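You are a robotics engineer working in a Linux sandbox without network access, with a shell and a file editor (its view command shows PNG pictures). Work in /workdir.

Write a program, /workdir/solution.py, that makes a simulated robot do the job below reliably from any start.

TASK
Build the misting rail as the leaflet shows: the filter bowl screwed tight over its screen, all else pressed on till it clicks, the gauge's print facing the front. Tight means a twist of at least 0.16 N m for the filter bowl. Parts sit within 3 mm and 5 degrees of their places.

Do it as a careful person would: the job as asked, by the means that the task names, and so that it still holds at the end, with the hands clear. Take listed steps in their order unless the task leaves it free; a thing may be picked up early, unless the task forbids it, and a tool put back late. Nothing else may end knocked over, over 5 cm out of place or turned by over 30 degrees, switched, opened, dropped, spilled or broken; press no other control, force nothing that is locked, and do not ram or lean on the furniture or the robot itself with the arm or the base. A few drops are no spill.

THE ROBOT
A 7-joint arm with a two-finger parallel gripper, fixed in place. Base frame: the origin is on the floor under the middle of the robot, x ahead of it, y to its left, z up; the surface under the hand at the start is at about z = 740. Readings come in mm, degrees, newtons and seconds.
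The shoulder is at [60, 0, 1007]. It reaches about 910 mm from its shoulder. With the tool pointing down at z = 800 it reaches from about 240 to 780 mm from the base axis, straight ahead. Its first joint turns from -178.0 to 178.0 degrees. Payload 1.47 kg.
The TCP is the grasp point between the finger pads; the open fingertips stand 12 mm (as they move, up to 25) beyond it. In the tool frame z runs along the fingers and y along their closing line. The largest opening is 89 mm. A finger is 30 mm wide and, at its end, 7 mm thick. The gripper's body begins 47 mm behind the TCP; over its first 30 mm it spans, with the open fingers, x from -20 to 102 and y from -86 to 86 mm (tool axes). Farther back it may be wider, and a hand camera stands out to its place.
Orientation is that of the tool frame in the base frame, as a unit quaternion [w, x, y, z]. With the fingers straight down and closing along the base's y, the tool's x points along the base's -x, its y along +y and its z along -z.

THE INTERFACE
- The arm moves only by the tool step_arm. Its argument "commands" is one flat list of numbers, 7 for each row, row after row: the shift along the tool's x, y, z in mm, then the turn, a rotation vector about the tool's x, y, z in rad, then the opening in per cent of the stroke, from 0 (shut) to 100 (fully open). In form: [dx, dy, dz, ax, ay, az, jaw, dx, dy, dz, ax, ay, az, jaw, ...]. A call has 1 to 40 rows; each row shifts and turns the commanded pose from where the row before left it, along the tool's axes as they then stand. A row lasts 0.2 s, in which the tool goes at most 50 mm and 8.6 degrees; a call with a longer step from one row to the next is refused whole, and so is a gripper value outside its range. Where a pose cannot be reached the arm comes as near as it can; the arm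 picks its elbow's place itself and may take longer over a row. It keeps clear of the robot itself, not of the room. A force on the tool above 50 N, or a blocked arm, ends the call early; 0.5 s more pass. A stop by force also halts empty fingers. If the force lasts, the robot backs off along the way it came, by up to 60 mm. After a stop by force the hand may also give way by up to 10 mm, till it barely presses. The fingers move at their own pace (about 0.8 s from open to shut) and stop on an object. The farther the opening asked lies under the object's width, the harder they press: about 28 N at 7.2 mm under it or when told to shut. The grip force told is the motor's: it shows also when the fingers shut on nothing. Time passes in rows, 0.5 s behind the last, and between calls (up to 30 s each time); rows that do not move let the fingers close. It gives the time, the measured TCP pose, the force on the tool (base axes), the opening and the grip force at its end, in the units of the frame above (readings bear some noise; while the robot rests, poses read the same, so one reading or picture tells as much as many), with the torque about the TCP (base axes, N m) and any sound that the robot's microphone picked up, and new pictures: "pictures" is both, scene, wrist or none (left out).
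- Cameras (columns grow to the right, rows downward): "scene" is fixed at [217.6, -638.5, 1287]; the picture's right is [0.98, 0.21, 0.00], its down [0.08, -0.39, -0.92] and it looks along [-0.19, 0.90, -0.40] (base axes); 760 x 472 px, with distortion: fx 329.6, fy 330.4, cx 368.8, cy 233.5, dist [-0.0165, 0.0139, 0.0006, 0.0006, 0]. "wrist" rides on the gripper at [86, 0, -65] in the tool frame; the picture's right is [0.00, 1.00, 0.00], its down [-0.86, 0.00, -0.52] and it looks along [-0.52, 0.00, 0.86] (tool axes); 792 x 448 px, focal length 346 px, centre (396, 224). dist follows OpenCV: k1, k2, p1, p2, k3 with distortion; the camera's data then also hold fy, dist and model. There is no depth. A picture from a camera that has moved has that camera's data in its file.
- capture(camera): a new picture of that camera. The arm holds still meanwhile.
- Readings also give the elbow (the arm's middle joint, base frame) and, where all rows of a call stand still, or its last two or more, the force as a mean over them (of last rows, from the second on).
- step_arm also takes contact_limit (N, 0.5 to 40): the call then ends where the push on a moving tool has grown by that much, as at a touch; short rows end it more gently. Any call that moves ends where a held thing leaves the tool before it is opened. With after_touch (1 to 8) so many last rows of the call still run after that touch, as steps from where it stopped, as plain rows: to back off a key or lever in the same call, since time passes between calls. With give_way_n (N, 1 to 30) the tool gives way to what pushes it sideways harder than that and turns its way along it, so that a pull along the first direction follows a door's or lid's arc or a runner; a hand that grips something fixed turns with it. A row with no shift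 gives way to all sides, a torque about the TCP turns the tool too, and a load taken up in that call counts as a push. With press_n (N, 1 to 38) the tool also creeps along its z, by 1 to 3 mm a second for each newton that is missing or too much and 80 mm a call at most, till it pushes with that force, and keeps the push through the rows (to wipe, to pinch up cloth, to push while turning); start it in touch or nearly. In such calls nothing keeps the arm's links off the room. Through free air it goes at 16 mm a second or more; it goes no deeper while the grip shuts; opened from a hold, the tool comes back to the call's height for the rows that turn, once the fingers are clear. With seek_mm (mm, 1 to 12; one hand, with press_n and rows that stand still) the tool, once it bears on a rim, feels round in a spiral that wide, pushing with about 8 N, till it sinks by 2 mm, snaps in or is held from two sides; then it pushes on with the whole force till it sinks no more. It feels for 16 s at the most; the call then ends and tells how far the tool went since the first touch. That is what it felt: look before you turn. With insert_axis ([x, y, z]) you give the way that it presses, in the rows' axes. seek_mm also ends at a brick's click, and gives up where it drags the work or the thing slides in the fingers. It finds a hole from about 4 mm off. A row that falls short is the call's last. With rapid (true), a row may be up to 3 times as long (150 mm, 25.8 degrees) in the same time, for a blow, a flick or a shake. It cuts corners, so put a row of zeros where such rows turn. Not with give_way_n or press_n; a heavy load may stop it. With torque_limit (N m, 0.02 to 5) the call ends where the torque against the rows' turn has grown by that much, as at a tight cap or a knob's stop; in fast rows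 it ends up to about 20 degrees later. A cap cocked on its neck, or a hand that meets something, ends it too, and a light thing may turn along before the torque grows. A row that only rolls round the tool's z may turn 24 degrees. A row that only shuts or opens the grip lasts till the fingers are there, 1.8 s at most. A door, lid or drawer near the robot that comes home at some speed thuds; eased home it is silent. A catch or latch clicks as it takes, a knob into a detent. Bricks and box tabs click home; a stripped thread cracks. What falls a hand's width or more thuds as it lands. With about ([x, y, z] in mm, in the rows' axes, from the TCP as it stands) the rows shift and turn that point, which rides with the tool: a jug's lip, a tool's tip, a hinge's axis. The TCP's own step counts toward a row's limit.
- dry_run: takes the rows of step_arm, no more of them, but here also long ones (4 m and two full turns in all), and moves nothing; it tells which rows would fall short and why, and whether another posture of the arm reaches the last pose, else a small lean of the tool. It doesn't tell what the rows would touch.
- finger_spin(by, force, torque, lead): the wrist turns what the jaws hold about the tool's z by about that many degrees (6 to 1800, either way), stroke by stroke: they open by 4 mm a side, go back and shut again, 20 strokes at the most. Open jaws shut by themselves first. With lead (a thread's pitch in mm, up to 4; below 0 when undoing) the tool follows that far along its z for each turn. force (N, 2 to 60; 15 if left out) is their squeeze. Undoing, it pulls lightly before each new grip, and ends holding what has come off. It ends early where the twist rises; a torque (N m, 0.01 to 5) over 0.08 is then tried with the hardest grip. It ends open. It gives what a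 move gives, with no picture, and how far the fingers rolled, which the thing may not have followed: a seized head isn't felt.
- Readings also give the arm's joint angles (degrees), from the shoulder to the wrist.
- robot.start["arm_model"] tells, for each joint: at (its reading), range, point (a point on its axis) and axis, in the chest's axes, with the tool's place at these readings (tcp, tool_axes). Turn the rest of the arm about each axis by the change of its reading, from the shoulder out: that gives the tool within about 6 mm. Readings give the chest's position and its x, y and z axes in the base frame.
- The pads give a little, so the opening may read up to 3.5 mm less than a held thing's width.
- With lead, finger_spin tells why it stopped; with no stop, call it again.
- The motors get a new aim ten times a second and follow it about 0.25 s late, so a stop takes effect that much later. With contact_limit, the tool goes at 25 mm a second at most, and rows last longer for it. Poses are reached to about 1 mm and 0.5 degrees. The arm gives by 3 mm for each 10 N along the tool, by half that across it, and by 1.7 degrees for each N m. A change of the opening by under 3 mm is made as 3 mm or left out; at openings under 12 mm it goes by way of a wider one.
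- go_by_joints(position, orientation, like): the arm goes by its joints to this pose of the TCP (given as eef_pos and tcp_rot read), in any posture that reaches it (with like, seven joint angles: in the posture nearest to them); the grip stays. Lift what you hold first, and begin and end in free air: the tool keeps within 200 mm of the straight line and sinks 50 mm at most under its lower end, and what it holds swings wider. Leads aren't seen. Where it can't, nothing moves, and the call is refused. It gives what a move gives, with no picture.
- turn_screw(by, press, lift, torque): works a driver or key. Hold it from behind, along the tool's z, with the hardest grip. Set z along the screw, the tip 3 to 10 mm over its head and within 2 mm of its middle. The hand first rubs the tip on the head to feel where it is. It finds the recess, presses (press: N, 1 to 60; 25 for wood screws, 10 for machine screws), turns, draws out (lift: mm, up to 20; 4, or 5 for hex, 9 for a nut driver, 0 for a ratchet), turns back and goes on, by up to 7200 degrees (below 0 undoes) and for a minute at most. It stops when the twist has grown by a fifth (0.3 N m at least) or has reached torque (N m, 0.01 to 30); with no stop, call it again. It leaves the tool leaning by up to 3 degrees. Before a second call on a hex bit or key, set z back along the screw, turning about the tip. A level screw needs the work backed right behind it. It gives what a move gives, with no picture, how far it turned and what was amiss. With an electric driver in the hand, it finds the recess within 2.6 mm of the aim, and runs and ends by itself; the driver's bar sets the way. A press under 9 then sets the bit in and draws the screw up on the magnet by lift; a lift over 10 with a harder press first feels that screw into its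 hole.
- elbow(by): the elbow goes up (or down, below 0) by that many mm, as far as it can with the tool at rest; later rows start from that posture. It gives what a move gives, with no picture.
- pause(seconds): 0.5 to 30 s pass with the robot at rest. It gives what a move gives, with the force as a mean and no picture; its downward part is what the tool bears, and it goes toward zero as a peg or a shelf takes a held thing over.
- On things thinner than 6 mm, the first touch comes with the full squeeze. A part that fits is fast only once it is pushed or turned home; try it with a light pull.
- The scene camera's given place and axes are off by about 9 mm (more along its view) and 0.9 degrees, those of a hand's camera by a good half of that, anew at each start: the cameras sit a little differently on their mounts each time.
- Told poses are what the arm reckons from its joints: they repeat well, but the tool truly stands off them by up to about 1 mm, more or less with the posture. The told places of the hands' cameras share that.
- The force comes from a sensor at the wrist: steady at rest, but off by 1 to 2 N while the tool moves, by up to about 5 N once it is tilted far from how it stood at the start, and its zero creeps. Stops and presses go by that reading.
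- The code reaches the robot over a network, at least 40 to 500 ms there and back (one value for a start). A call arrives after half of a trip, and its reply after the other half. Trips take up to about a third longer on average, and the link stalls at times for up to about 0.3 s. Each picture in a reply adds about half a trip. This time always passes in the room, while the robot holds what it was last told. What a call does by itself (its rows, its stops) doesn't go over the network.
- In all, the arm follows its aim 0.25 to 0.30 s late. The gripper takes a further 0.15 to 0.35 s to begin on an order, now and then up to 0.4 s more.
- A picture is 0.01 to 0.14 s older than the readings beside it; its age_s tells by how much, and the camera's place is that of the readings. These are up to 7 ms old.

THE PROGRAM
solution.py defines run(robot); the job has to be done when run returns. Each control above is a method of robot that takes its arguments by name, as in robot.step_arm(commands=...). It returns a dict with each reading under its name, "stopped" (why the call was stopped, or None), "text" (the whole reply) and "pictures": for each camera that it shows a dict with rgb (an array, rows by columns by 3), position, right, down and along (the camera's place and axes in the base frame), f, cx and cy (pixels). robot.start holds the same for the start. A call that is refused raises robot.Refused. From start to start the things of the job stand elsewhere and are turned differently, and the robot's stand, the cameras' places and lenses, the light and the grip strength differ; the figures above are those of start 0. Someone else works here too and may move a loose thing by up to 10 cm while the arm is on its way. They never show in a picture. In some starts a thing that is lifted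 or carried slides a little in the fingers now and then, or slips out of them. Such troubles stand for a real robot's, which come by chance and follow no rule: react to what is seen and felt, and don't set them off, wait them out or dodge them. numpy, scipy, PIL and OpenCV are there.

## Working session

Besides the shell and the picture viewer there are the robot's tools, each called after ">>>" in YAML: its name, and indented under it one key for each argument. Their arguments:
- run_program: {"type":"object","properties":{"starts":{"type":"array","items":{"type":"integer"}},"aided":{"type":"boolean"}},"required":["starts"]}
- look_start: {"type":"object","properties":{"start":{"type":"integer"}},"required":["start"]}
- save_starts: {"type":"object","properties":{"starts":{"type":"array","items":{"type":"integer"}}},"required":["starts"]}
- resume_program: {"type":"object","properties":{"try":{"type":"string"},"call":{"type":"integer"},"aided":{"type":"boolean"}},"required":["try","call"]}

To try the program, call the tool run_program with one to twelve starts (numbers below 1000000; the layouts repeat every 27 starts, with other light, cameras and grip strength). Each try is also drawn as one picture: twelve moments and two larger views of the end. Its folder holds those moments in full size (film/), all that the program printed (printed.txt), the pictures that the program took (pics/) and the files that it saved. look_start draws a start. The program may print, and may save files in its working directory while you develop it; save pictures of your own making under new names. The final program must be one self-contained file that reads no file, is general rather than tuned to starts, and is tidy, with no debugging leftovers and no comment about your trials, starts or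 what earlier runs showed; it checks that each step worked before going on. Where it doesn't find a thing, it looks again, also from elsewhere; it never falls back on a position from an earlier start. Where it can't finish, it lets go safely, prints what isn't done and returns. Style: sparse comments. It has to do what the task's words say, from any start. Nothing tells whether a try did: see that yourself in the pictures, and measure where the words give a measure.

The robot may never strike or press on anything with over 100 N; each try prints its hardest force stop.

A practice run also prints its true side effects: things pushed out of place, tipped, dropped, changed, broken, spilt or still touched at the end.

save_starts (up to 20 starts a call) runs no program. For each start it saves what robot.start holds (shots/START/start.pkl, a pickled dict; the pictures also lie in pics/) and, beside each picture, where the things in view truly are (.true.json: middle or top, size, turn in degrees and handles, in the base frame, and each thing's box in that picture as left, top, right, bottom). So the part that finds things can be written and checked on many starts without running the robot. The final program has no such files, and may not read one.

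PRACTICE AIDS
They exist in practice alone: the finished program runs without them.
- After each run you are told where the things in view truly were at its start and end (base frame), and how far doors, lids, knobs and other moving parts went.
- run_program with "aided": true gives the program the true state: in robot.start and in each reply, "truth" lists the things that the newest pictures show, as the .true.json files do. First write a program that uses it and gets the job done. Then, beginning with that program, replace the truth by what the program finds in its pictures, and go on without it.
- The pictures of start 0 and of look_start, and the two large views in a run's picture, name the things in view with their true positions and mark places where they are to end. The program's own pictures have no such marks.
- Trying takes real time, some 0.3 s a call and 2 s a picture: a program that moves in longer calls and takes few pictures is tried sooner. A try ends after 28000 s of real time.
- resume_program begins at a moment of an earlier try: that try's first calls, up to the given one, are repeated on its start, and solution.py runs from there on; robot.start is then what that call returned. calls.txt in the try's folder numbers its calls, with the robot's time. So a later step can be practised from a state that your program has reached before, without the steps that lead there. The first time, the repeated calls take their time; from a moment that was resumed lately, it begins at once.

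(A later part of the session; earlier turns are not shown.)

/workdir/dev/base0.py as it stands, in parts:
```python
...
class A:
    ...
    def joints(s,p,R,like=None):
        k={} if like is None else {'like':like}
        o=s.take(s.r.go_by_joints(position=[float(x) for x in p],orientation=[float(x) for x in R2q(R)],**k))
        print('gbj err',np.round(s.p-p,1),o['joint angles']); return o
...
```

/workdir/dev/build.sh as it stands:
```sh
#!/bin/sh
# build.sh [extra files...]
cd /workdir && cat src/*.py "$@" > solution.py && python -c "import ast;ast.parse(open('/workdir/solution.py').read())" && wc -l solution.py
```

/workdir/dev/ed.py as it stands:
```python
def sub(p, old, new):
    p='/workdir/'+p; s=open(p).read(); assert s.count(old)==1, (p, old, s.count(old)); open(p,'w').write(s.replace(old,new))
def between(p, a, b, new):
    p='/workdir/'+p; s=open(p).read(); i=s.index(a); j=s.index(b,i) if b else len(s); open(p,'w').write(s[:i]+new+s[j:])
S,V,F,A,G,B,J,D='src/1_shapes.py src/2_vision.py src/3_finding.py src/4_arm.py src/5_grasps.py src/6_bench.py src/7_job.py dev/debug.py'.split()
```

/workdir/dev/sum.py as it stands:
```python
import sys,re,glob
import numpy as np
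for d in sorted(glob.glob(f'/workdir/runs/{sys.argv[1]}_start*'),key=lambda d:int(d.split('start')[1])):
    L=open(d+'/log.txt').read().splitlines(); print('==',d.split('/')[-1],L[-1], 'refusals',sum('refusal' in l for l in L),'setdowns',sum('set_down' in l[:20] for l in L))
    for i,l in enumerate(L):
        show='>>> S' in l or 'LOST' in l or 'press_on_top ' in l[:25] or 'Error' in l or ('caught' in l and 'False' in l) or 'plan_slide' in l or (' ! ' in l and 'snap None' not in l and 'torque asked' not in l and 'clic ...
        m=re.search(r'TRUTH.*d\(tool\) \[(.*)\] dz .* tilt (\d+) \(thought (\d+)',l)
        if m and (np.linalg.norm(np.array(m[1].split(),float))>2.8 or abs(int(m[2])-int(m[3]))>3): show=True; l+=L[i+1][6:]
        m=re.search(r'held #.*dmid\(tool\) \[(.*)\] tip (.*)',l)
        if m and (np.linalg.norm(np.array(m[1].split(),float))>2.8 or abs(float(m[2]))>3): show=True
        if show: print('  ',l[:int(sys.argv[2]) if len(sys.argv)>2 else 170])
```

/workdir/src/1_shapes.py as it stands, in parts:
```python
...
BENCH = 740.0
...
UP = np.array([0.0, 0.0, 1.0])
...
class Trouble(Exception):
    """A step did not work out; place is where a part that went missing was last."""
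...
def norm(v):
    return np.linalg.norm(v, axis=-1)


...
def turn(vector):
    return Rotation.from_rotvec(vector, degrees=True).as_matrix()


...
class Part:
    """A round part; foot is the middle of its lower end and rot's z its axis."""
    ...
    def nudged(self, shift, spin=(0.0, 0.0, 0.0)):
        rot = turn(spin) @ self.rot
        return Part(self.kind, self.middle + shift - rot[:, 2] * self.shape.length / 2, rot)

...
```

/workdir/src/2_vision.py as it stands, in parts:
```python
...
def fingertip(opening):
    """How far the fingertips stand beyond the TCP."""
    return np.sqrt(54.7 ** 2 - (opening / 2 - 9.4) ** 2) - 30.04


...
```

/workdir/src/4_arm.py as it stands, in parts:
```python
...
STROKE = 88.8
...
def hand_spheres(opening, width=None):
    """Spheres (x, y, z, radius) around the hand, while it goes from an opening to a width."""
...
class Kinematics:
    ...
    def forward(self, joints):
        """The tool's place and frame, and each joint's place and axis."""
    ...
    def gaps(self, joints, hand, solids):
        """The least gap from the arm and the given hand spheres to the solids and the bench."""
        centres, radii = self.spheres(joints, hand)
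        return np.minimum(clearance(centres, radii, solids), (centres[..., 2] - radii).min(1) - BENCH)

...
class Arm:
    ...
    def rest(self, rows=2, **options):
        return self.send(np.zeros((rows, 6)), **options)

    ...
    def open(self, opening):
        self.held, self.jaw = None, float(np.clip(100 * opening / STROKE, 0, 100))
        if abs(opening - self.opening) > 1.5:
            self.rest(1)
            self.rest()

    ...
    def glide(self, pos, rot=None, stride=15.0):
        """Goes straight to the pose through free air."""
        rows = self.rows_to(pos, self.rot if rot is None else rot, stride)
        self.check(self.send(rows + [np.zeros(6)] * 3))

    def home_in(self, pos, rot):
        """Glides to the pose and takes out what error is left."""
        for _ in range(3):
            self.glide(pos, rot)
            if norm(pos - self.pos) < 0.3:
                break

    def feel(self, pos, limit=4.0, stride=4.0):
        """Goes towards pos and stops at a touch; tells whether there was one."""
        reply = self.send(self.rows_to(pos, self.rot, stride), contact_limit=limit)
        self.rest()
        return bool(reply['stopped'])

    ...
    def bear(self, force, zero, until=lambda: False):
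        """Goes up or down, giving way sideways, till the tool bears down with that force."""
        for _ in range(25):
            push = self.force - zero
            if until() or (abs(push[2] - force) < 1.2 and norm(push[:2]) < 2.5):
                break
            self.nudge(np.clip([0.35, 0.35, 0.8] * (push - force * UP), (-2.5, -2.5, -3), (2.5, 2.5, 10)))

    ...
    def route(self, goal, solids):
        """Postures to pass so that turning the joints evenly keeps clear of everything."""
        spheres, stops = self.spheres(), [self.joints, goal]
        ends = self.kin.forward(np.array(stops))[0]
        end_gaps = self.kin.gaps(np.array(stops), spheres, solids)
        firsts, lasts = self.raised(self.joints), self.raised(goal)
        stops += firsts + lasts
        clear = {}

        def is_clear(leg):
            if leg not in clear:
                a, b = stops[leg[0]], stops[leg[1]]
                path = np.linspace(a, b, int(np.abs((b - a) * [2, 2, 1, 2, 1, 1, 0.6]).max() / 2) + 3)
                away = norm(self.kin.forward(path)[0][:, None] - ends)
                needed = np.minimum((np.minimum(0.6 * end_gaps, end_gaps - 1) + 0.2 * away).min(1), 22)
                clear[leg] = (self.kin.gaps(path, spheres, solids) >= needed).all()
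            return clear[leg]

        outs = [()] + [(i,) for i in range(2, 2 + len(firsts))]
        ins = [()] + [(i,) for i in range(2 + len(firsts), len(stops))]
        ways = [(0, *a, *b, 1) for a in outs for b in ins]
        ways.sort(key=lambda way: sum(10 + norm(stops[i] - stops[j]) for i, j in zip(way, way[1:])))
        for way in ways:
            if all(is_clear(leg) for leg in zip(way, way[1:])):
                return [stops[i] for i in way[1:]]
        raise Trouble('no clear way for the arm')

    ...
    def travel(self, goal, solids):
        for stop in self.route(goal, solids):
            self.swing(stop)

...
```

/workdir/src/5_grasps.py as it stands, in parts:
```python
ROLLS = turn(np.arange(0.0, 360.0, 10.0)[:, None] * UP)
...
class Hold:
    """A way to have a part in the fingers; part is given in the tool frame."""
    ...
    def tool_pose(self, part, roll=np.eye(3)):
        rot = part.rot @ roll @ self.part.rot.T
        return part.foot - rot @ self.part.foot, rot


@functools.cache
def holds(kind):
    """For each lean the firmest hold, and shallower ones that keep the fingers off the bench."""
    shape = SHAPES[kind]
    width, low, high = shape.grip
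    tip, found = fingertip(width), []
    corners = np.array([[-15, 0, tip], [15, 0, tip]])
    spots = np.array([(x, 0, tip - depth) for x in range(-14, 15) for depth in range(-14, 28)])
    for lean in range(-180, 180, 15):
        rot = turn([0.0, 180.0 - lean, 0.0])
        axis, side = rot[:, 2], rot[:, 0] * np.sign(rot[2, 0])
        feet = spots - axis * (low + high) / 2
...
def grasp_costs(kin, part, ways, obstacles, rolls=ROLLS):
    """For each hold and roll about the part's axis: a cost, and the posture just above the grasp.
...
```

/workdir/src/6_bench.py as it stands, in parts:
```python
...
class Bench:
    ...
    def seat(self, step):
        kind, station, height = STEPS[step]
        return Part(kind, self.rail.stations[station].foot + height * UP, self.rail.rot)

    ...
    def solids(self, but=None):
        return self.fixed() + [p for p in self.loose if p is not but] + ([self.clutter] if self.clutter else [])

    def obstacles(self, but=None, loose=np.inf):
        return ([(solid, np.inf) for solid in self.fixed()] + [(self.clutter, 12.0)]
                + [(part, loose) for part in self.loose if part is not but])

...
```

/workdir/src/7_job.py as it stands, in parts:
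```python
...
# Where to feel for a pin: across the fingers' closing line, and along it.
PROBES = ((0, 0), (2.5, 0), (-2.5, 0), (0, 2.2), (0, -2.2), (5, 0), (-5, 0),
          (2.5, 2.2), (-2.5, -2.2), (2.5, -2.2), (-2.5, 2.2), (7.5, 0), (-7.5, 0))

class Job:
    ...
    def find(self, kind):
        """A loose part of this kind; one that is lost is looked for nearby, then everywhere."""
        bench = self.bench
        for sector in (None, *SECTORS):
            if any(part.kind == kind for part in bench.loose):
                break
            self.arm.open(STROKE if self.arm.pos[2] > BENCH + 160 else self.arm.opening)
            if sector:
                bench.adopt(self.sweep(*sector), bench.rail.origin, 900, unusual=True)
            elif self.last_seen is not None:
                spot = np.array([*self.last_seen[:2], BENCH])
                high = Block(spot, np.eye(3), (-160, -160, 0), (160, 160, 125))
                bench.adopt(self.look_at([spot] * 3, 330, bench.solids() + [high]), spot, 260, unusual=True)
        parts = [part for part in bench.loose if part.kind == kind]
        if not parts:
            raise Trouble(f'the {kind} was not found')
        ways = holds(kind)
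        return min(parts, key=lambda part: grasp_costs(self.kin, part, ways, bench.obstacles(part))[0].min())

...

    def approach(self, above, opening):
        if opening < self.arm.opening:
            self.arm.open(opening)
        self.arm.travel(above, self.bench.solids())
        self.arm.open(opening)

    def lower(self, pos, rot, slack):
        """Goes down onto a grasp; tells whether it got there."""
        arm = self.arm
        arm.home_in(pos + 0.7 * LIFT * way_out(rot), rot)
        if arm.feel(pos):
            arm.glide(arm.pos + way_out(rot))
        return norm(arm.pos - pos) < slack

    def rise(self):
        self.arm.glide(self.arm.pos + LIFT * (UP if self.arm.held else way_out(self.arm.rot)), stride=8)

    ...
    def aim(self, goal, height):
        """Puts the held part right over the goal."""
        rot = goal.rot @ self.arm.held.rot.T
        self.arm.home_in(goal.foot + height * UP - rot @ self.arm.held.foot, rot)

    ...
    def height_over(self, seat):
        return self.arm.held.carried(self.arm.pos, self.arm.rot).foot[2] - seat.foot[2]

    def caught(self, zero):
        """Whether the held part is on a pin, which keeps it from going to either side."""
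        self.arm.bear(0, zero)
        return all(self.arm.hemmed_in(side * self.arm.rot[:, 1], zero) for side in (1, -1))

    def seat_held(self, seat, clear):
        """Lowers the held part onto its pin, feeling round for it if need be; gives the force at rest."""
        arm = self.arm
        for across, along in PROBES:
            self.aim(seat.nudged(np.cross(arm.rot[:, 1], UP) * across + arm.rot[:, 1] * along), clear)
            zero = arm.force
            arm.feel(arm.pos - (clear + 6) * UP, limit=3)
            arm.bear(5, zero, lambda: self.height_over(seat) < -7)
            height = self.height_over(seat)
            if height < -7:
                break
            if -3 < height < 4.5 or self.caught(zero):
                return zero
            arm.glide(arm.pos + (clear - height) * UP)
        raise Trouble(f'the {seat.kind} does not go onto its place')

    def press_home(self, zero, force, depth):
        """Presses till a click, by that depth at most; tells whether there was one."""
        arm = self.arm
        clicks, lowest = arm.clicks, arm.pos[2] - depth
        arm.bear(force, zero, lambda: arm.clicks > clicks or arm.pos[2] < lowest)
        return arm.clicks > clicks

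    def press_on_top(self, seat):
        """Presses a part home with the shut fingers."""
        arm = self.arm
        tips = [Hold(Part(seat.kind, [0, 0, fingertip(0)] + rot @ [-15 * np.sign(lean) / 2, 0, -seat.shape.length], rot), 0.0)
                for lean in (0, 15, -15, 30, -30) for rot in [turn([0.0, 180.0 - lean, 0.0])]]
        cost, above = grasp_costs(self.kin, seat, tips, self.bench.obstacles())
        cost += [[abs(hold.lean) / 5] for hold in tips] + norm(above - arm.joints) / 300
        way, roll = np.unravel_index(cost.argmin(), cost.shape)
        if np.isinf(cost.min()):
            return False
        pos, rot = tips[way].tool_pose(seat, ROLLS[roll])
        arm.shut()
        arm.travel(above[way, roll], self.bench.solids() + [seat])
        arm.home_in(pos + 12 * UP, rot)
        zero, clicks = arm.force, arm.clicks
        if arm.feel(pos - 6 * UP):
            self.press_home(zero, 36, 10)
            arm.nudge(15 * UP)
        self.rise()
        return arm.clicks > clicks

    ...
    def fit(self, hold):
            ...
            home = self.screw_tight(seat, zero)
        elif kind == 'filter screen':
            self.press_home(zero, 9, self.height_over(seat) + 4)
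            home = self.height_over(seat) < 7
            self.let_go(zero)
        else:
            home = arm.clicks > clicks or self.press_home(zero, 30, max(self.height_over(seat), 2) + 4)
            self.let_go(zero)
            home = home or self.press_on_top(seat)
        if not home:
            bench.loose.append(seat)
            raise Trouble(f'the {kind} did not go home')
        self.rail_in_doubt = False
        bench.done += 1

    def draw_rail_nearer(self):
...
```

```bash
cd /workdir; cat > /tmp/e.py <<'E'
exec(open('/workdir/dev/ed.py').read())
between(J,"    def approach(","    def lower(",'''    def make_room(self, opening):
        """Sets the fingers' opening where they touch nothing in doing so."""
        arm = self.arm
        swept = np.vstack([hand_spheres(width) for width in np.linspace(arm.opening, opening, 4)])
        if abs(opening - arm.opening) > 1.5 and self.kin.gaps(arm.joints[None], swept, self.bench.solids())[0] < 4:
            self.rise()
        arm.open(opening)

    def approach(self, above, opening):
        self.make_room(opening)
        self.arm.travel(above, self.bench.solids())

''')
sub(J,"            self.arm.open(STROKE if self.arm.pos[2] > BENCH + 160 else self.arm.opening)\n","            self.make_room(STROKE)\n")
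sub(A,"+ 0.2 * away).min(1), 22)","+ 0.3 * away).min(1), 22)")
between(J,"    def seat_held(","    def press_home(",'''    def probe(self, seat, clear, place):
        """Lowers the held part a little beside its seat; gives the force at rest and the height where it stops."""
        arm, closing = self.arm, self.arm.rot[:, 1]
        self.aim(seat.nudged(place @ np.array([np.cross(closing, UP), closing])), clear)
        zero = arm.force
        arm.feel(arm.pos - (clear + 6) * UP, limit=3)
        arm.bear(5, zero, lambda: self.height_over(seat) < -7)
        return zero, self.height_over(seat)

    def seat_held(self, seat, clear):
        """Lowers the held part onto its pin, feeling round for it if need be; gives the force at rest."""
        heights = []
        for place in PROBES:
            zero, height = self.probe(seat, clear, place)
            if height < -7:
                break
            heights.append(height)
            if -3 < height < max(4.5, max(heights) - 2.5) or self.caught(zero):
                return zero
            self.arm.glide(self.arm.pos + (clear - height) * UP)
            # Where the part went plainly deeper than here, it was on the pin.
            if min(heights) < height - 2.5:
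                return self.probe(seat, clear, PROBES[np.argmin(heights)])[0]
        raise Trouble(f'the {seat.kind} does not go onto its place')

''')
sub(J,'''PROBES = ((0, 0), (2.5, 0), (-2.5, 0), (0, 2.2), (0, -2.2), (5, 0), (-5, 0),
          (2.5, 2.2), (-2.5, -2.2), (2.5, -2.2), (-2.5, 2.2), (7.5, 0), (-7.5, 0))''','''PROBES = np.array([(0, 0), (2.5, 0), (-2.5, 0), (0, 2.2), (0, -2.2), (5, 0), (-5, 0),
                   (2.5, 2.2), (-2.5, -2.2), (2.5, -2.2), (-2.5, 2.2), (7.5, 0), (-7.5, 0)])''')
E
python3 /tmp/e.py; grep -n "press_on_top" -A3 src/7_job.py | head -5; grep -n "arm.shut()" src/7_job.py
```

```text
309:    def press_on_top(self, seat):
310-        """Presses a part home with the shut fingers."""
311-        arm = self.arm
312-        tips = [Hold(Part(seat.kind, [0, 0, fingertip(0)] + rot @ [-15 * np.sign(lean) / 2, 0, -seat.shape.length], rot), 0.0)
--
167:        arm.shut()
320:        arm.shut()
411:        arm.shut()
```

```bash
cd /workdir; cat > /tmp/e.py <<'E'
exec(open('/workdir/dev/ed.py').read())
between(J,"    def press_on_top(","        arm.home_in(pos + 12 * UP, rot)",'''    def press_on_top(self, part):
        """Presses a part home with the shut fingers."""
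        arm, tips = self.arm, []
        for lean in (0, 15, -15, 30, -30):
            rot = turn([0.0, 180.0 - lean, 0.0])
            foot = [0, 0, fingertip(0)] + rot @ [-7.5 * np.sign(lean), 0, -part.shape.length]
            tips.append(Hold(Part(part.kind, foot, rot), 0.0))
        cost, above = grasp_costs(self.kin, part, tips, self.bench.obstacles(part))
        cost += [[abs(hold.lean) / 5] for hold in tips] + norm(above - arm.joints) / 300
        way, roll = np.unravel_index(cost.argmin(), cost.shape)
        if np.isinf(cost.min()):
            return False
        pos, rot = tips[way].tool_pose(part, ROLLS[roll])
        self.approach(above[way, roll], 0.0)
''')
sub(J,'''            home = home or self.press_on_top(seat)
        if not home:
            bench.loose.append(seat)
            raise Trouble(f'the {kind} did not go home')
''','''        bench.loose.append(seat)
        if not home and ('filter' in kind or not self.press_on_top(seat)):
            raise Trouble(f'the {kind} did not go home')
        bench.loose.remove(seat)
''')
E
python3 /tmp/e.py; dev/build.sh dev/debug.py
```

```text
2056 solution.py
```

>>> run_program:
  starts: [11,12,13,14,15,16]
  aided: true

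```text
start 11: the program ran to its end; ended at 1072 s after 556 calls; force stops 0; side effects: none; picture: runs/027_start11/film.png
truly, at the start (base frame, mm): mist manifold middle [704.0, 225.0, 768.0], turned -90.0 degrees; filter screen middle [555.0, 351.0, 757.0], turned -143.0 degrees; filter bowl middle [746.0, 513.0, 759.0], turned 144.0 degrees; valve wheel middle [476.0, 528.0, 753.0], turned 25.0 degrees; pressure gauge middle [509.0, 416.0, 755.0], turned -135.0 degrees; long riser middle [517.0, 253.0, 808.0], turned -80.0 degrees; blue nozzle middle [440.0, -33.0, 750.0], turned -139.0 degrees; short riser middle [541.0, 123.0, 788.0], turned -80.0 degrees; orange nozzle middle [640.0, -39.0, 750.0], turned -104.0 degrees; short riser middle [533.0, 167.0, 788.0], turned -80.0 degrees; orange nozzle middle [455.0, 158.0, 750.0], turned 106.0 degrees; long riser middle [525.0, 210.0, 808.0], turned -80.0 degrees; blue nozzle middle [598.0, 198.0, 750.0], turned -95.0 degrees; peg strip middle [529.0, 188.0, 753.0], turned -80.0 degrees
truly, at the end (base frame, mm): mist manifold middle [674.0, 200.0, 768.0], turned -90.0 degrees; filter screen middle [673.0, 332.0, 801.0], turned -141.0 degrees; filter bowl middle [673.0, 332.0, 804.0], turned 47.0 degrees; valve wheel middle [674.0, 277.0, 789.0], turned -14.0 degrees; pressure gauge middle [674.0, 222.0, 791.0], turned -90.0 degrees; long riser middle [675.0, 46.0, 830.0], turned -99.0 degrees; blue nozzle middle [674.0, 172.0, 885.0], turned -170.0 degrees; short riser middle [675.0, 130.0, 810.0], turned -81.0 degrees; orange nozzle middle [675.0, 88.0, 845.0], turned -89.0 degrees; short riser middle [675.0, 88.0, 810.0], turned -98.0 degrees; orange nozzle middle [675.0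, 130.0, 845.0], turned -170.0 degrees; long riser middle [674.0, 172.0, 830.0], turned -90.0 degrees; blue nozzle middle [675.0, 46.0, 885.0], turned -180.0 degrees
The misting rail is built.

start 12: the program ran to its end; ended at 1123 s after 599 calls; force stops 0; side effects: none; picture: runs/027_start12/film.png
truly, at the start (base frame, mm): mist manifold middle [671.0, 325.0, 768.0], turned -83.0 degrees; filter screen middle [414.0, 510.0, 757.0], turned 158.0 degrees; filter bowl middle [594.0, 602.0, 759.0], turned 20.0 degrees; valve wheel middle [553.0, 444.0, 753.0], turned -168.0 degrees; pressure gauge middle [490.0, 515.0, 755.0], turned -161.0 degrees; long riser middle [428.0, 368.0, 808.0], turned -102.0 degrees; blue nozzle middle [490.0, 232.0, 750.0], turned 91.0 degrees; short riser middle [401.0, 239.0, 788.0], turned -102.0 degrees; orange nozzle middle [542.0, 249.0, 750.0], turned 32.0 degrees; short riser middle [410.0, 282.0, 788.0], turned -102.0 degrees; orange nozzle middle [582.0, -9.0, 750.0], turned 94.0 degrees; long riser middle [419.0, 325.0, 808.0], turned -102.0 degrees; blue nozzle middle [501.0, 4.0, 750.0], turned -105.0 degrees
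truly, at the end (base frame, mm): mist manifold middle [643.0, 279.0, 768.0], turned -83.0 degrees; filter screen middle [626.0, 409.0, 801.0], turned 136.0 degrees; filter bowl middle [626.0, 410.0, 804.0], turned -149.0 degrees; valve wheel middle [633.0, 355.0, 789.0], turned 129.0 degrees; pressure gauge middle [640.0, 301.0, 791.0], turned -83.0 degrees; long riser middle [647.0, 251.0, 830.0], turned -113.0 degrees; blue nozzle middle [647.0, 251.0, 885.0], turned -162.0 degrees; short riser middle [652.0, 209.0, 810.0], turned -113.0 degrees; orange nozzle middle [657.0, 168.0, 845.0], turned -121.0 degrees; short riser middle [657.0, 168.0, 810.0], turned -73.0 degrees; orange nozzle middle [652.0, 209.0, 845.0], turned -164.0 degrees; long riser middle [663.0, 126.0, 830.0], turned -134.0 degrees; blue nozzle middle [663.0, 126.0, 885.0], turned -160.0 degrees
Setback: no clear way for the arm.
The misting rail is built.

start 13: the program ran to its end; ended at 994 s after 574 calls; force stops 0; side effects: none; picture: runs/027_start13/film.png
truly, at the start (base frame, mm): mist manifold middle [728.0, 108.0, 768.0], turned -86.0 degrees; filter screen middle [625.0, 455.0, 757.0], turned -82.0 degrees; filter bowl middle [682.0, 614.0, 767.0], turned -89.0 degrees; valve wheel middle [672.0, 474.0, 753.0], turned 165.0 degrees; pressure gauge middle [522.0, 548.0, 755.0], turned 20.0 degrees; long riser middle [616.0, 339.0, 808.0], turned -127.0 degrees; blue nozzle middle [570.0, 83.0, 750.0], turned -112.0 degrees; short riser middle [537.0, 234.0, 788.0], turned -127.0 degrees; orange nozzle middle [530.0, 155.0, 750.0], turned 109.0 degrees; short riser middle [564.0, 269.0, 788.0], turned -127.0 degrees; orange nozzle middle [521.0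, 66.0, 750.0], turned 92.0 degrees; long riser middle [590.0, 304.0, 808.0], turned -127.0 degrees; blue nozzle middle [606.0, 24.0, 750.0], turned 3.0 degrees; peg strip middle [577.0, 287.0, 753.0], turned -127.0 degrees
truly, at the end (base frame, mm): mist manifold middle [728.0, 108.0, 768.0], turned -86.0 degrees; filter screen middle [718.0, 240.0, 801.0], turned -107.0 degrees; filter bowl middle [718.0, 240.0, 804.0], turned 1.0 degrees; valve wheel middle [722.0, 185.0, 789.0], turned -129.0 degrees; pressure gauge middle [727.0, 130.0, 791.0], turned -86.0 degrees; long riser middle [739.0, -45.0, 830.0], turned -163.0 degrees; blue nozzle middle [730.0, 80.0, 885.0], turned -175.0 degrees; short riser middle [733.0, 39.0, 810.0], turned -151.0 degrees; orange nozzle middle [736.0, -3.0, 845.0], turned -176.0 degrees; short riser middle [736.0, -3.0, 810.0], turned -82.0 degrees; orange nozzle middle [733.0, 39.0, 845.0], turned -176.0 degrees; long riser middle [730.0, 80.0, 830.0], turned -153.0 degrees; blue nozzle middle [739.0, -45.0, 885.0], turned 141.0 degrees
Setback: the valve wheel is not where it was seen.
The misting rail is built.

start 14: the program ran to its end; ended at 912 s after 542 calls; force stops 0; side effects: none; picture: runs/027_start14/film.png
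truly, at the start (base frame, mm): mist manifold middle [704.0, 158.0, 768.0], turned -94.0 degrees; filter screen middle [623.0, 333.0, 757.0], turned -24.0 degrees; filter bowl middle [644.0, 419.0, 759.0], turned 78.0 degrees; valve wheel middle [582.0, 151.0, 753.0], turned 158.0 degrees; pressure gauge middle [521.0, 266.0, 755.0], turned -22.0 degrees; long riser middle [513.0, 176.0, 808.0], turned -89.0 degrees; blue nozzle middle [591.0, 17.0, 750.0], turned 103.0 degrees; short riser middle [515.0, 44.0, 788.0], turned -89.0 degrees; orange nozzle middle [508.0, -156.0, 750.0], turned 128.0 degrees; short riser middle [515.0, 88.0, 788.0], turned -89.0 degrees; orange nozzle middle [497.0, -105.0, 750.0], turned -85.0 degrees; long riser middle [514.0, 132.0, 808.0], turned -89.0 degrees; blue nozzle middle [440.0, 33.0, 750.0], turned -168.0 degrees; pale slat middle [673.0, -445.0, 747.0], turned 1.0 degrees; pale slat middle [673.0, -495.0, 747.0], turned -1.0 degrees; pale slat middle [673.0, -545.0, 747.0], turned -1.0 degrees
truly, at the end (base frame, mm): mist manifold middle [688.0, 153.0, 768.0], turned -94.0 degrees; filter screen middle [697.0, 284.0, 801.0], turned -30.0 degrees; filter bowl middle [698.0, 285.0, 804.0], turned -28.0 degrees; valve wheel middle [694.0, 230.0, 789.0], turned 45.0 degrees; pressure gauge middle [690.0, 175.0, 791.0], turned -93.0 degrees; long riser middle [677.0, -1.0, 830.0], turned -113.0 degrees; blue nozzle middle [677.0, -1.0, 885.0], turned -84.0 degrees; short riser middle [683.0, 83.0, 810.0], turned -83.0 degrees; orange nozzle middle [683.0, 83.0, 845.0], turned -170.0 degrees; short riser middle [680.0, 41.0, 810.0], turned -114.0 degrees; orange nozzle middle [680.0, 41.0, 845.0], turned -94.0 degrees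; long riser middle [686.0, 125.0, 830.0], turned -94.0 degrees; blue nozzle middle [686.0, 125.0, 885.0], turned 138.0 degrees
The misting rail is built.

start 15: the program ran to its end; ended at 910 s after 476 calls; force stops 0; side effects: none; picture: runs/027_start15/film.png
truly, at the start (base frame, mm): mist manifold middle [666.0, 78.0, 768.0], turned 97.0 degrees; filter screen middle [662.0, 475.0, 757.0], turned 73.0 degrees; filter bowl middle [601.0, 431.0, 767.0], turned -84.0 degrees; valve wheel middle [698.0, 354.0, 753.0], turned -119.0 degrees; pressure gauge middle [613.0, 355.0, 755.0], turned 42.0 degrees; long riser middle [465.0, 215.0, 808.0], turned -92.0 degrees; blue nozzle middle [523.0, 269.0, 750.0], turned 27.0 degrees; short riser middle [460.0, 83.0, 788.0], turned -92.0 degrees; orange nozzle middle [485.0, -53.0, 750.0], turned 172.0 degrees; short riser middle [462.0, 127.0, 788.0], turned -92.0 degrees; orange nozzle middle [417.0, -8.0, 750.0], turned -77.0 degrees; long riser middle [463.0, 171.0, 808.0], turned -92.0 degrees; blue nozzle middle [576.0, 196.0, 750.0], turned 99.0 degrees; pale slat middle [623.0, -395.0, 747.0], turned 1.0 degrees; pale slat middle [623.0, -445.0, 747.0], turned -1.0 degrees; pale slat middle [623.0, -495.0, 747.0], turned -1.0 degrees
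truly, at the end (base frame, mm): mist manifold middle [665.0, 78.0, 768.0], turned 97.0 degrees; filter screen middle [680.0, -53.0, 801.0], turned 19.0 degrees; filter bowl middle [681.0, -53.0, 804.0], turned -125.0 degrees; valve wheel middle [674.0, 2.0, 789.0], turned 159.0 degrees; pressure gauge middle [668.0, 56.0, 791.0], turned 96.0 degrees; long riser middle [662.0, 106.0, 830.0], turned -107.0 degrees; blue nozzle middle [662.0, 106.0, 885.0], turned -173.0 degrees; short riser middle [657.0, 148.0, 810.0], turned -83.0 degrees; orange nozzle middle [657.0, 148.0, 845.0], turned 176.0 degrees; short riser middle [652.0, 190.0, 810.0], turned -105.0 degrees; orange nozzle middle [652.0, 190.0, 845.0], turned 178.0 degrees; long riser middle [647.0, 231.0, 830.0], turned -96.0 degrees; blue nozzle middle [648.0, 231.0, 885.0], turned 128.0 degrees
The misting rail is built.

start 16: the program ran to its end; ended at 1003 s after 544 calls; force stops 0; side effects: none; picture: runs/027_start16/film.png
truly, at the start (base frame, mm): mist manifold middle [608.0, 194.0, 768.0], turned -102.0 degrees; filter screen middle [405.0, 380.0, 757.0], turned -87.0 degrees; filter bowl middle [601.0, 456.0, 767.0], turned -117.0 degrees; valve wheel middle [446.0, 208.0, 753.0], turned 57.0 degrees; pressure gauge middle [466.0, 352.0, 755.0], turned 126.0 degrees; long riser middle [411.0, 119.0, 808.0], turned -96.0 degrees; blue nozzle middle [595.0, -78.0, 750.0], turned 67.0 degrees; short riser middle [397.0, -12.0, 788.0], turned -96.0 degrees; orange nozzle middle [470.0, -11.0, 750.0], turned 114.0 degrees; short riser middle [402.0, 31.0, 788.0], turned -96.0 degrees; orange nozzle middle [471.0, -127.0, 750.0], turned -31.0 degrees; long riser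 middle [407.0, 75.0, 808.0], turned -96.0 degrees; blue nozzle middle [453.0, -75.0, 750.0], turned 162.0 degrees; blue seedling pot middle [428.0, 610.0, 787.0], turned 9.0 degrees; pink seedling pot middle [528.0, 625.0, 787.0], turned -9.0 degrees
truly, at the end (base frame, mm): mist manifold middle [607.0, 194.0, 768.0], turned -102.0 degrees; filter screen middle [634.0, 323.0, 801.0], turned -110.0 degrees; filter bowl middle [635.0, 323.0, 804.0], turned -123.0 degrees; valve wheel middle [623.0, 270.0, 789.0], turned 15.0 degrees; pressure gauge middle [612.0, 216.0, 791.0], turned -101.0 degrees; long riser middle [575.0, 44.0, 830.0], turned -108.0 degrees; blue nozzle middle [602.0, 167.0, 885.0], turned -62.0 degrees; short riser middle [593.0, 126.0, 810.0], turned -79.0 degrees; orange nozzle middle [593.0, 126.0, 845.0], turned -172.0 degrees; short riser middle [584.0, 85.0, 810.0], turned -108.0 degrees; orange nozzle middle [584.0, 85.0, 845.0], turned -102.0 degrees; long riser middle [602.0, 167.0, 830.0], turned -89.0 degrees; blue nozzle middle [575.0, 44.0, 886.0], turned -165.0 degrees
Setback: the valve wheel is not where it was seen.
Setback: the blue nozzle left the fingers.
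The misting rail is built.
```

```bash
cd /workdir; python3 dev/sum.py 027 150; for s in 12 13 16; do grep -B4 -A3 "Setback: [nt].*\(way\|seen\)" runs/027_start$s/log.txt | cut -c1-170; done
```

```text
== 027_start11 [1072] END done 12 cpu 43 refusals 4 setdowns 2
   [87] plan_slide (696.00) -> ([-30. -35.   0.] () .)  
== 027_start12 [1123] END done 12 cpu 43 refusals 2 setdowns 3
   [88] plan_slide (696.00) -> ([-25. -60.   0.] () .)  
   [671]   TRUTH #41 long riser d(tool) [-1.7 -1.   6.2] dz -6.2 tilt 2 (thought 0) lean 0  held #41 m0.65 dmid(tool) [-0.6  0.2  5.9] tip 0.4
   [671]   held #41 m0.65 dmid(tool) [-0.6  0.2  5.9] tip 0.4
   [688] caught  -> False z 788.2 
   [706] caught  -> False z 788.1 
   >>> Setback: no clear way for the arm.
   [1076]   TRUTH #55 blue nozzle d(tool) [-0.4  0.  -1.2] dz -0.1 tilt 4 (thought 0) lean 75   held #55 m0.65 dmid(tool) [-1.5  1.2 -1.5] tip 0.0
   [1080]   TRUTH #56 blue nozzle d(tool) [ 1.  -1.3 -0.5] dz 1.1 tilt 4 (thought 0) lean 75   held #56 m0.67 dmid(tool) [-0.2 -0.1 -0.2] tip 0.0
   [1083]   TRUTH #57 blue nozzle d(tool) [ 1.7 -1.5  0.2] dz 1.6 tilt 4 (thought 0) lean 75   held #57 m0.67 dmid(tool) [ 0.3 -0.2  0.3] tip 0.0
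== 027_start13 [994] END done 12 cpu 40 refusals 3 setdowns 2
   >>> Setback: the valve wheel is not where it was seen.
== 027_start14 [912] END done 12 cpu 42 refusals 2 setdowns 2
   [80] plan_slide (696.00) -> ([-20.  -5.   0.] () .)  
== 027_start15 [910] END done 12 cpu 42 refusals 2 setdowns 0
== 027_start16 [1003] END done 12 cpu 48 refusals 3 setdowns 0
   >>> Setback: the valve wheel is not where it was seen.
   [853]    ! None stopped in row 6: the held thing left the tool; the commanded pose is now the measured one
   [853]   LOST blue nozzle from [453.  -74.5 769.9] at [453.3 -73.6 813.3] ['take', 'rise', '_g', 'glide', 'send', '_c', 'call'] 6, 12.8, -163.5] | elbo
   >>> Setback: the blue nozzle left the fingers.
[844]   bear 0.5: moved [0. 0. 0.] F [ 1.1  1.2 -0.7] 0s
[849] plan (orange nozzle@[532.  241.2 750. ]/[0.84, 0.54, 0.0] orange nozzle@[658.2 167.3 831. ] ()) -> (hold(90,w20,c0.8) . . None)  
[856] sight  -> (0.64 orange nozzle@[531.1 241.3 750. ]/[0.84, 0.54, 0.0]) #47 
[868]   shut 19.9
>>> Setback: no clear way for the arm.
[876]   feel False left [ 0.5  0.4 -0.8] F [ 0.1 -0.3 -0.1]
[882]   TRUTH #48 orange nozzle d(tool) [-0.  -0.2 -0.2] dz 0.2 tilt 90 (thought 90) lean 90
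[882]   held #48 m0.38 dmid(tool) [0.  0.5 0. ] tip -0.0
[322] screw_tight  -> True 818.0 
[322] plan (valve wheel@[670.4 472.9 740. ] valve wheel@[723.  185.3 776. ] ()) -> (hold(15,w32,c1.5) . . None)  
[332] sight  -> (0.63 valve wheel@[673.5 473.8 740. ]) #27 
[342]   shut 0.0
>>> Setback: the valve wheel is not where it was seen.
[362] adopt  -> None [] 
[362] plan (valve wheel@[725.2 447.9 740. ] valve wheel@[723.  185.3 776. ] ()) -> (hold(30,w32,c1.3) . . None)  
[372] sight  -> (0.67 valve wheel@[724.  446.8 740. ]) #31 
[341]   spin {'force': 15, 'by': 700, 'torque': 0.22, 'lead': 2.0} z 817.7 -> 816.7 clock: 340.9 | eef_pos: [635.6, 323.0, 816.7] | tcp_rot: [0.001, 0.915, -0.403, -0.006
[346] screw_tight  -> True 816.4 
[346] plan (valve wheel@[446.5 207.1 740. ] valve wheel@[624.5 269.6 776. ] ()) -> (hold(0,w32,c1.3) . . None)  
[356] sight  -> (0.00 None) #39 
>>> Setback: the valve wheel is not where it was seen.
[375] adopt  -> None [] 
[375] plan (valve wheel@[426.4 268.2 740. ] valve wheel@[624.5 269.6 776. ] ()) -> (hold(0,w32,c1.3) . . None)  
[387] sight  -> (0.59 valve wheel@[426.5 268.4 740. ]) #43 
```

```bash
cd /workdir; cat > /tmp/e.py <<'E'
exec(open('/workdir/dev/ed.py').read())
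between(A,"        clear = {}\n","        outs = ",'''
        @functools.cache
        def is_clear(first, last, widening):
            """The gap asked for widens with the distance from the route's ends."""
            a, b = stops[first], stops[last]
            path = np.linspace(a, b, int(np.abs((b - a) * [2, 2, 1, 2, 1, 1, 0.6]).max() / 2) + 3)
            away = norm(self.kin.forward(path)[0][:, None] - ends)
            needed = (np.minimum(0.6 * end_gaps, end_gaps - 1) + widening * away).min(1)
            return (self.kin.gaps(path, spheres, solids) >= np.minimum(needed, 10 + 40 * widening)).all()

''')
sub(A,'''        for way in ways:
            if all(is_clear(leg) for leg in zip(way, way[1:])):''','''        for widening, way in itertools.product((0.3, 0.1), ways):
            if all(is_clear(*leg, widening) for leg in zip(way, way[1:])):''')
E
python3 /tmp/e.py; dev/build.sh dev/debug.py
```

```text
2055 solution.py
```

>>> run_program:
  starts: [17,18,19,20,22,23]
  aided: true

```text
start 17: the program ran to its end; ended at 839 s after 501 calls; force stops 0; side effects: none; picture: runs/028_start17/film.png
truly, at the start (base frame, mm): mist manifold middle [640.0, 229.0, 768.0], turned 130.0 degrees; filter screen middle [264.0, 453.0, 757.0], turned -114.0 degrees; filter bowl middle [383.0, 491.0, 759.0], turned 80.0 degrees; valve wheel middle [271.0, 569.0, 753.0], turned 135.0 degrees; pressure gauge middle [298.0, 291.0, 755.0], turned -22.0 degrees; long riser middle [441.0, 163.0, 808.0], turned -37.0 degrees; blue nozzle middle [542.0, -31.0, 750.0], turned 88.0 degrees; short riser middle [547.0, 84.0, 788.0], turned -37.0 degrees; orange nozzle middle [563.0, 153.0, 750.0], turned -17.0 degrees; short riser middle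 [511.0, 110.0, 788.0], turned -37.0 degrees; orange nozzle middle [410.0, 377.0, 750.0], turned 94.0 degrees; long riser middle [476.0, 137.0, 808.0], turned -37.0 degrees; blue nozzle middle [623.0, 30.0, 750.0], turned 161.0 degrees; peg strip middle [494.0, 123.0, 753.0], turned -37.0 degrees; misting rail leaflet middle [684.0, 445.0, 873.0], turned -43.0 degrees
truly, at the end (base frame, mm): mist manifold middle [640.0, 229.0, 768.0], turned 129.0 degrees; filter screen middle [723.0, 127.0, 801.0], turned -175.0 degrees; filter bowl middle [724.0, 127.0, 804.0], turned -78.0 degrees; valve wheel middle [689.0, 170.0, 789.0], turned 73.0 degrees; pressure gauge middle [654.0, 212.0, 791.0], turned 130.0 degrees; long riser middle [542.0, 348.0, 830.0], turned -27.0 degrees; blue nozzle middle [542.0, 348.0, 885.0], turned -140.0 degrees; short riser middle [595.0, 283.0, 810.0], turned -18.0 degrees; orange nozzle middle [569.0, 316.0, 845.0], turned 141.0 degrees; orange nozzle middle [595.0, 283.0, 845.0], turned -150.0 degrees; long riser middle [622.0, 251.0, 830.0], turned -27.0 degrees; blue nozzle middle [622.0, 251.0, 885.0], turned -150.0 degrees
The misting rail is built.

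start 18: the program ran to its end; ended at 1091 s after 519 calls; force stops 0; side effects: none; picture: runs/028_start18/film.png
truly, at the start (base frame, mm): mist manifold middle [622.0, 249.0, 768.0], turned -85.0 degrees; filter screen middle [583.0, 540.0, 757.0], turned -96.0 degrees; filter bowl middle [559.0, 477.0, 759.0], turned -47.0 degrees; valve wheel middle [434.0, 476.0, 753.0], turned -29.0 degrees; pressure gauge middle [447.0, 334.0, 755.0], turned 137.0 degrees; long riser middle [419.0, 255.0, 808.0], turned -87.0 degrees; blue nozzle middle [423.0, -10.0, 750.0], turned -170.0 degrees; short riser middle [426.0, 123.0, 788.0], turned -87.0 degrees; orange nozzle middle [530.0, 8.0, 750.0], turned -64.0 degrees; short riser middle [423.0, 167.0, 788.0], turned -87.0 degrees; orange nozzle middle [341.0, 143.0, 750.0], turned -89.0 degrees; long riser middle [421.0, 211.0, 808.0], turned -87.0 degrees; blue nozzle middle [469.0, 39.0, 750.0], turned 112.0 degrees; pale slat middle [573.0, -395.0, 747.0], turned 1.0 degrees; peg strip middle [422.0, 189.0, 753.0], turned -87.0 degrees; pale slat middle [573.0, -445.0, 747.0], turned -1.0 degrees
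truly, at the end (base frame, mm): mist manifold middle [622.0, 249.0, 768.0], turned -85.0 degrees; filter screen middle [610.0, 380.0, 801.0], turned -112.0 degrees; filter bowl middle [611.0, 381.0, 804.0], turned 142.0 degrees; valve wheel middle [615.0, 326.0, 789.0], turned -45.0 degrees; pressure gauge middle [620.0, 271.0, 791.0], turned -85.0 degrees; long riser middle [624.0, 221.0, 830.0], turned -103.0 degrees; blue nozzle middle [635.0, 96.0, 885.0], turned -64.0 degrees; short riser middle [628.0, 179.0, 810.0], turned -92.0 degrees; orange nozzle middle [627.0, 179.0, 845.0], turned -178.0 degrees; short riser middle [631.0, 137.0, 810.0], turned -112.0 degrees; orange nozzle middle [631.0, 137.0, 845.0], turned -73.0 degrees; long riser middle [635.0, 96.0, 830.0], turned -112.0 degrees; blue nozzle middle [624.0, 221.0, 885.0], turned -156.0 degrees
The misting rail is built.

start 19: the program ran to its end; ended at 846 s after 421 calls; force stops 0; side effects: none; picture: runs/028_start19/film.png
truly, at the start (base frame, mm): mist manifold middle [473.0, 256.0, 768.0], turned 56.0 degrees; filter screen middle [56.0, 647.0, 757.0], turned -62.0 degrees; filter bowl middle [164.0, 792.0, 767.0], turned -41.0 degrees; valve wheel middle [81.0, 798.0, 753.0], turned -42.0 degrees; pressure gauge middle [112.0, 575.0, 755.0], turned -130.0 degrees; long riser middle [127.0, 460.0, 808.0], turned -38.0 degrees; blue nozzle middle [301.0, 397.0, 750.0], turned -30.0 degrees; short riser middle [231.0, 378.0, 788.0], turned -38.0 degrees; orange nozzle middle [100.0, 401.0, 750.0], turned -167.0 degrees; short riser middle [196.0, 405.0, 788.0], turned -38.0 degrees; orange nozzle middle [341.0, 332.0, 750.0], turned 176.0 degrees; long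 riser middle [161.0, 433.0, 808.0], turned -38.0 degrees; blue nozzle middle [144.0, 296.0, 750.0], turned -150.0 degrees; peg strip middle [179.0, 419.0, 753.0], turned -38.0 degrees
truly, at the end (base frame, mm): mist manifold middle [472.0, 256.0, 768.0], turned 56.0 degrees; filter screen middle [398.0, 147.0, 801.0], turned -129.0 degrees; filter bowl middle [398.0, 147.0, 804.0], turned -176.0 degrees; valve wheel middle [429.0, 193.0, 789.0], turned 135.0 degrees; pressure gauge middle [73.0, 601.0, 755.0], turned 110.0 degrees; long riser middle [127.0, 460.0, 808.0], turned -38.0 degrees; blue nozzle middle [301.0, 397.0, 750.0], turned -30.0 degrees; short riser middle [231.0, 378.0, 788.0], turned -38.0 degrees; orange nozzle middle [100.0, 401.0, 750.0], turned -167.0 degrees; short riser middle [196.0, 405.0, 788.0], turned -38.0 degrees; orange nozzle middle [341.0, 332.0, 750.0], turned 176.0 degrees; long riser middle [161.0, 433.0, 808.0], turned -38.0 degrees; blue nozzle middle [144.0, 296.0, 750.0], turned -150.0 degrees; peg strip middle [179.0, 419.0, 753.0], turned -38.0 degrees; misting rail leaflet middle [386.0, 607.0, 873.0], turned -43.0 degrees; blue seedling pot middle [-129.0, 734.0, 787.0], turned 54.0 degrees
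Setback: the gauge's print cannot be made out.
Setback: the gauge's print cannot be made out.
Setback: the gauge's print cannot be made out.
Setback: the gauge's print cannot be made out.
Setback: the gauge's print cannot be made out.
Setback: the gauge's print cannot be made out.
Setback: the gauge's print cannot be made out.
Not fitted: pressure gauge, short riser, short riser, long riser, long riser, orange nozzle, orange nozzle, blue nozzle, blue nozzle

start 20: the program ran to its end; ended at 1034 s after 580 calls; force stops 0; side effects: none; picture: runs/028_start20/film.png
truly, at the start (base frame, mm): mist manifold middle [646.0, 283.0, 768.0], turned -96.0 degrees; filter screen middle [494.0, 547.0, 757.0], turned 74.0 degrees; valve wheel middle [401.0, 399.0, 753.0], turned 125.0 degrees; pressure gauge middle [429.0, 510.0, 755.0], turned -71.0 degrees; long riser middle [472.0, 383.0, 808.0], turned -92.0 degrees; blue nozzle middle [487.0, 480.0, 750.0], turned 163.0 degrees; short riser middle [468.0, 251.0, 788.0], turned -92.0 degrees; orange nozzle middle [544.0, 276.0, 750.0], turned 130.0 degrees; short riser middle [469.0, 295.0, 788.0], turned -92.0 degrees; orange nozzle middle [446.0, 186.0, 750.0], turned -172.0 degrees; long riser middle [471.0, 339.0, 808.0], turned -92.0 degrees; blue nozzle middle [384.0, 216.0, 750.0], turned 168.0 degrees; peg strip middle [470.0, 317.0, 753.0], turned -92.0 degrees
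truly, at the end (base frame, mm): mist manifold middle [605.0, 283.0, 768.0], turned -96.0 degrees; filter screen middle [617.0, 414.0, 801.0], turned 58.0 degrees; filter bowl middle [618.0, 414.0, 804.0], turned -120.0 degrees; valve wheel middle [613.0, 360.0, 789.0], turned 160.0 degrees; pressure gauge middle [607.0, 305.0, 791.0], turned -96.0 degrees; long riser middle [589.0, 130.0, 830.0], turned -118.0 degrees; blue nozzle middle [602.0, 255.0, 885.0], turned 114.0 degrees; short riser middle [597.0, 213.0, 810.0], turned -98.0 degrees; orange nozzle middle [597.0, 213.0, 845.0], turned -166.0 degrees; short riser middle [593.0, 172.0, 810.0], turned -86.0 degrees; orange nozzle middle [593.0, 172.0, 845.0], turned -96.0 degrees; long riser middle [602.0, 255.0, 830.0], turned -108.0 degrees; blue nozzle middle [589.0, 130.0, 885.0], turned -66.0 degrees
The misting rail is built.

start 22: the program ran to its end; ended at 1091 s after 640 calls; force stops 0; side effects: none; picture: runs/028_start22/film.png
truly, at the start (base frame, mm): mist manifold middle [676.0, 333.0, 768.0], turned -89.0 degrees; filter screen middle [551.0, 447.0, 757.0], turned 15.0 degrees; filter bowl middle [664.0, 567.0, 759.0], turned -30.0 degrees; valve wheel middle [444.0, 190.0, 753.0], turned 109.0 degrees; pressure gauge middle [564.0, 504.0, 755.0], turned -23.0 degrees; long riser middle [538.0, 369.0, 808.0], turned -92.0 degrees; blue nozzle middle [484.0, 75.0, 750.0], turned -151.0 degrees; short riser middle [533.0, 238.0, 788.0], turned -92.0 degrees; orange nozzle middle [608.0, 21.0, 750.0], turned -13.0 degrees; short riser middle [535.0, 282.0, 788.0], turned -92.0 degrees; orange nozzle middle [593.0, 179.0, 750.0], turned 59.0 degrees; long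 riser middle [536.0, 326.0, 808.0], turned -92.0 degrees; blue nozzle middle [615.0, 105.0, 750.0], turned 109.0 degrees; peg strip middle [535.0, 304.0, 753.0], turned -92.0 degrees
truly, at the end (base frame, mm): mist manifold middle [626.0, 276.0, 768.0], turned -91.0 degrees; filter screen middle [627.0, 407.0, 801.0], turned 0.0 degrees; filter bowl middle [628.0, 408.0, 804.0], turned -145.0 degrees; valve wheel middle [627.0, 353.0, 789.0], turned 98.0 degrees; pressure gauge middle [626.0, 298.0, 791.0], turned -91.0 degrees; long riser middle [624.0, 122.0, 830.0], turned -108.0 degrees; blue nozzle middle [624.0, 122.0, 885.0], turned -168.0 degrees; short riser middle [625.0, 206.0, 810.0], turned -103.0 degrees; orange nozzle middle [625.0, 206.0, 845.0], turned -163.0 degrees; short riser middle [624.0, 164.0, 810.0], turned -94.0 degrees; orange nozzle middle [624.0, 164.0, 845.0], turned -77.0 degrees; long riser middle [626.0, 248.0, 830.0], turned -103.0 degrees; blue nozzle middle [626.0, 248.0, 885.0], turned 163.0 degrees
Setback: the filter head is still too far.
The misting rail is built.

start 23: the program ran to its end; ended at 916 s after 514 calls; force stops 0; side effects: none; picture: runs/028_start23/film.png
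truly, at the start (base frame, mm): mist manifold middle [672.0, 54.0, 768.0], turned -87.0 degrees; filter screen middle [622.0, 434.0, 757.0], turned -59.0 degrees; filter bowl middle [690.0, 573.0, 759.0], turned -72.0 degrees; valve wheel middle [679.0, 449.0, 753.0], turned 152.0 degrees; pressure gauge middle [429.0, 419.0, 755.0], turned -126.0 degrees; long riser middle [456.0, 169.0, 808.0], turned -75.0 degrees; blue nozzle middle [582.0, 235.0, 750.0], turned -155.0 degrees; short riser middle [491.0, 41.0, 788.0], turned -75.0 degrees; orange nozzle middle [585.0, 162.0, 750.0], turned -85.0 degrees; short riser middle [480.0, 84.0, 788.0], turned -75.0 degrees; orange nozzle middle [581.0, 356.0, 750.0], turned -123.0 degrees; long riser middle [468.0, 126.0, 808.0], turned -75.0 degrees; blue nozzle middle [527.0, 302.0, 750.0], turned -162.0 degrees
truly, at the end (base frame, mm): mist manifold middle [672.0, 54.0, 768.0], turned -87.0 degrees; filter screen middle [665.0, 186.0, 801.0], turned -90.0 degrees; filter bowl middle [665.0, 186.0, 804.0], turned -121.0 degrees; valve wheel middle [668.0, 131.0, 789.0], turned 175.0 degrees; pressure gauge middle [671.0, 76.0, 791.0], turned -87.0 degrees; blue nozzle middle [673.0, 26.0, 885.0], turned -178.0 degrees
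The misting rail is built.
```

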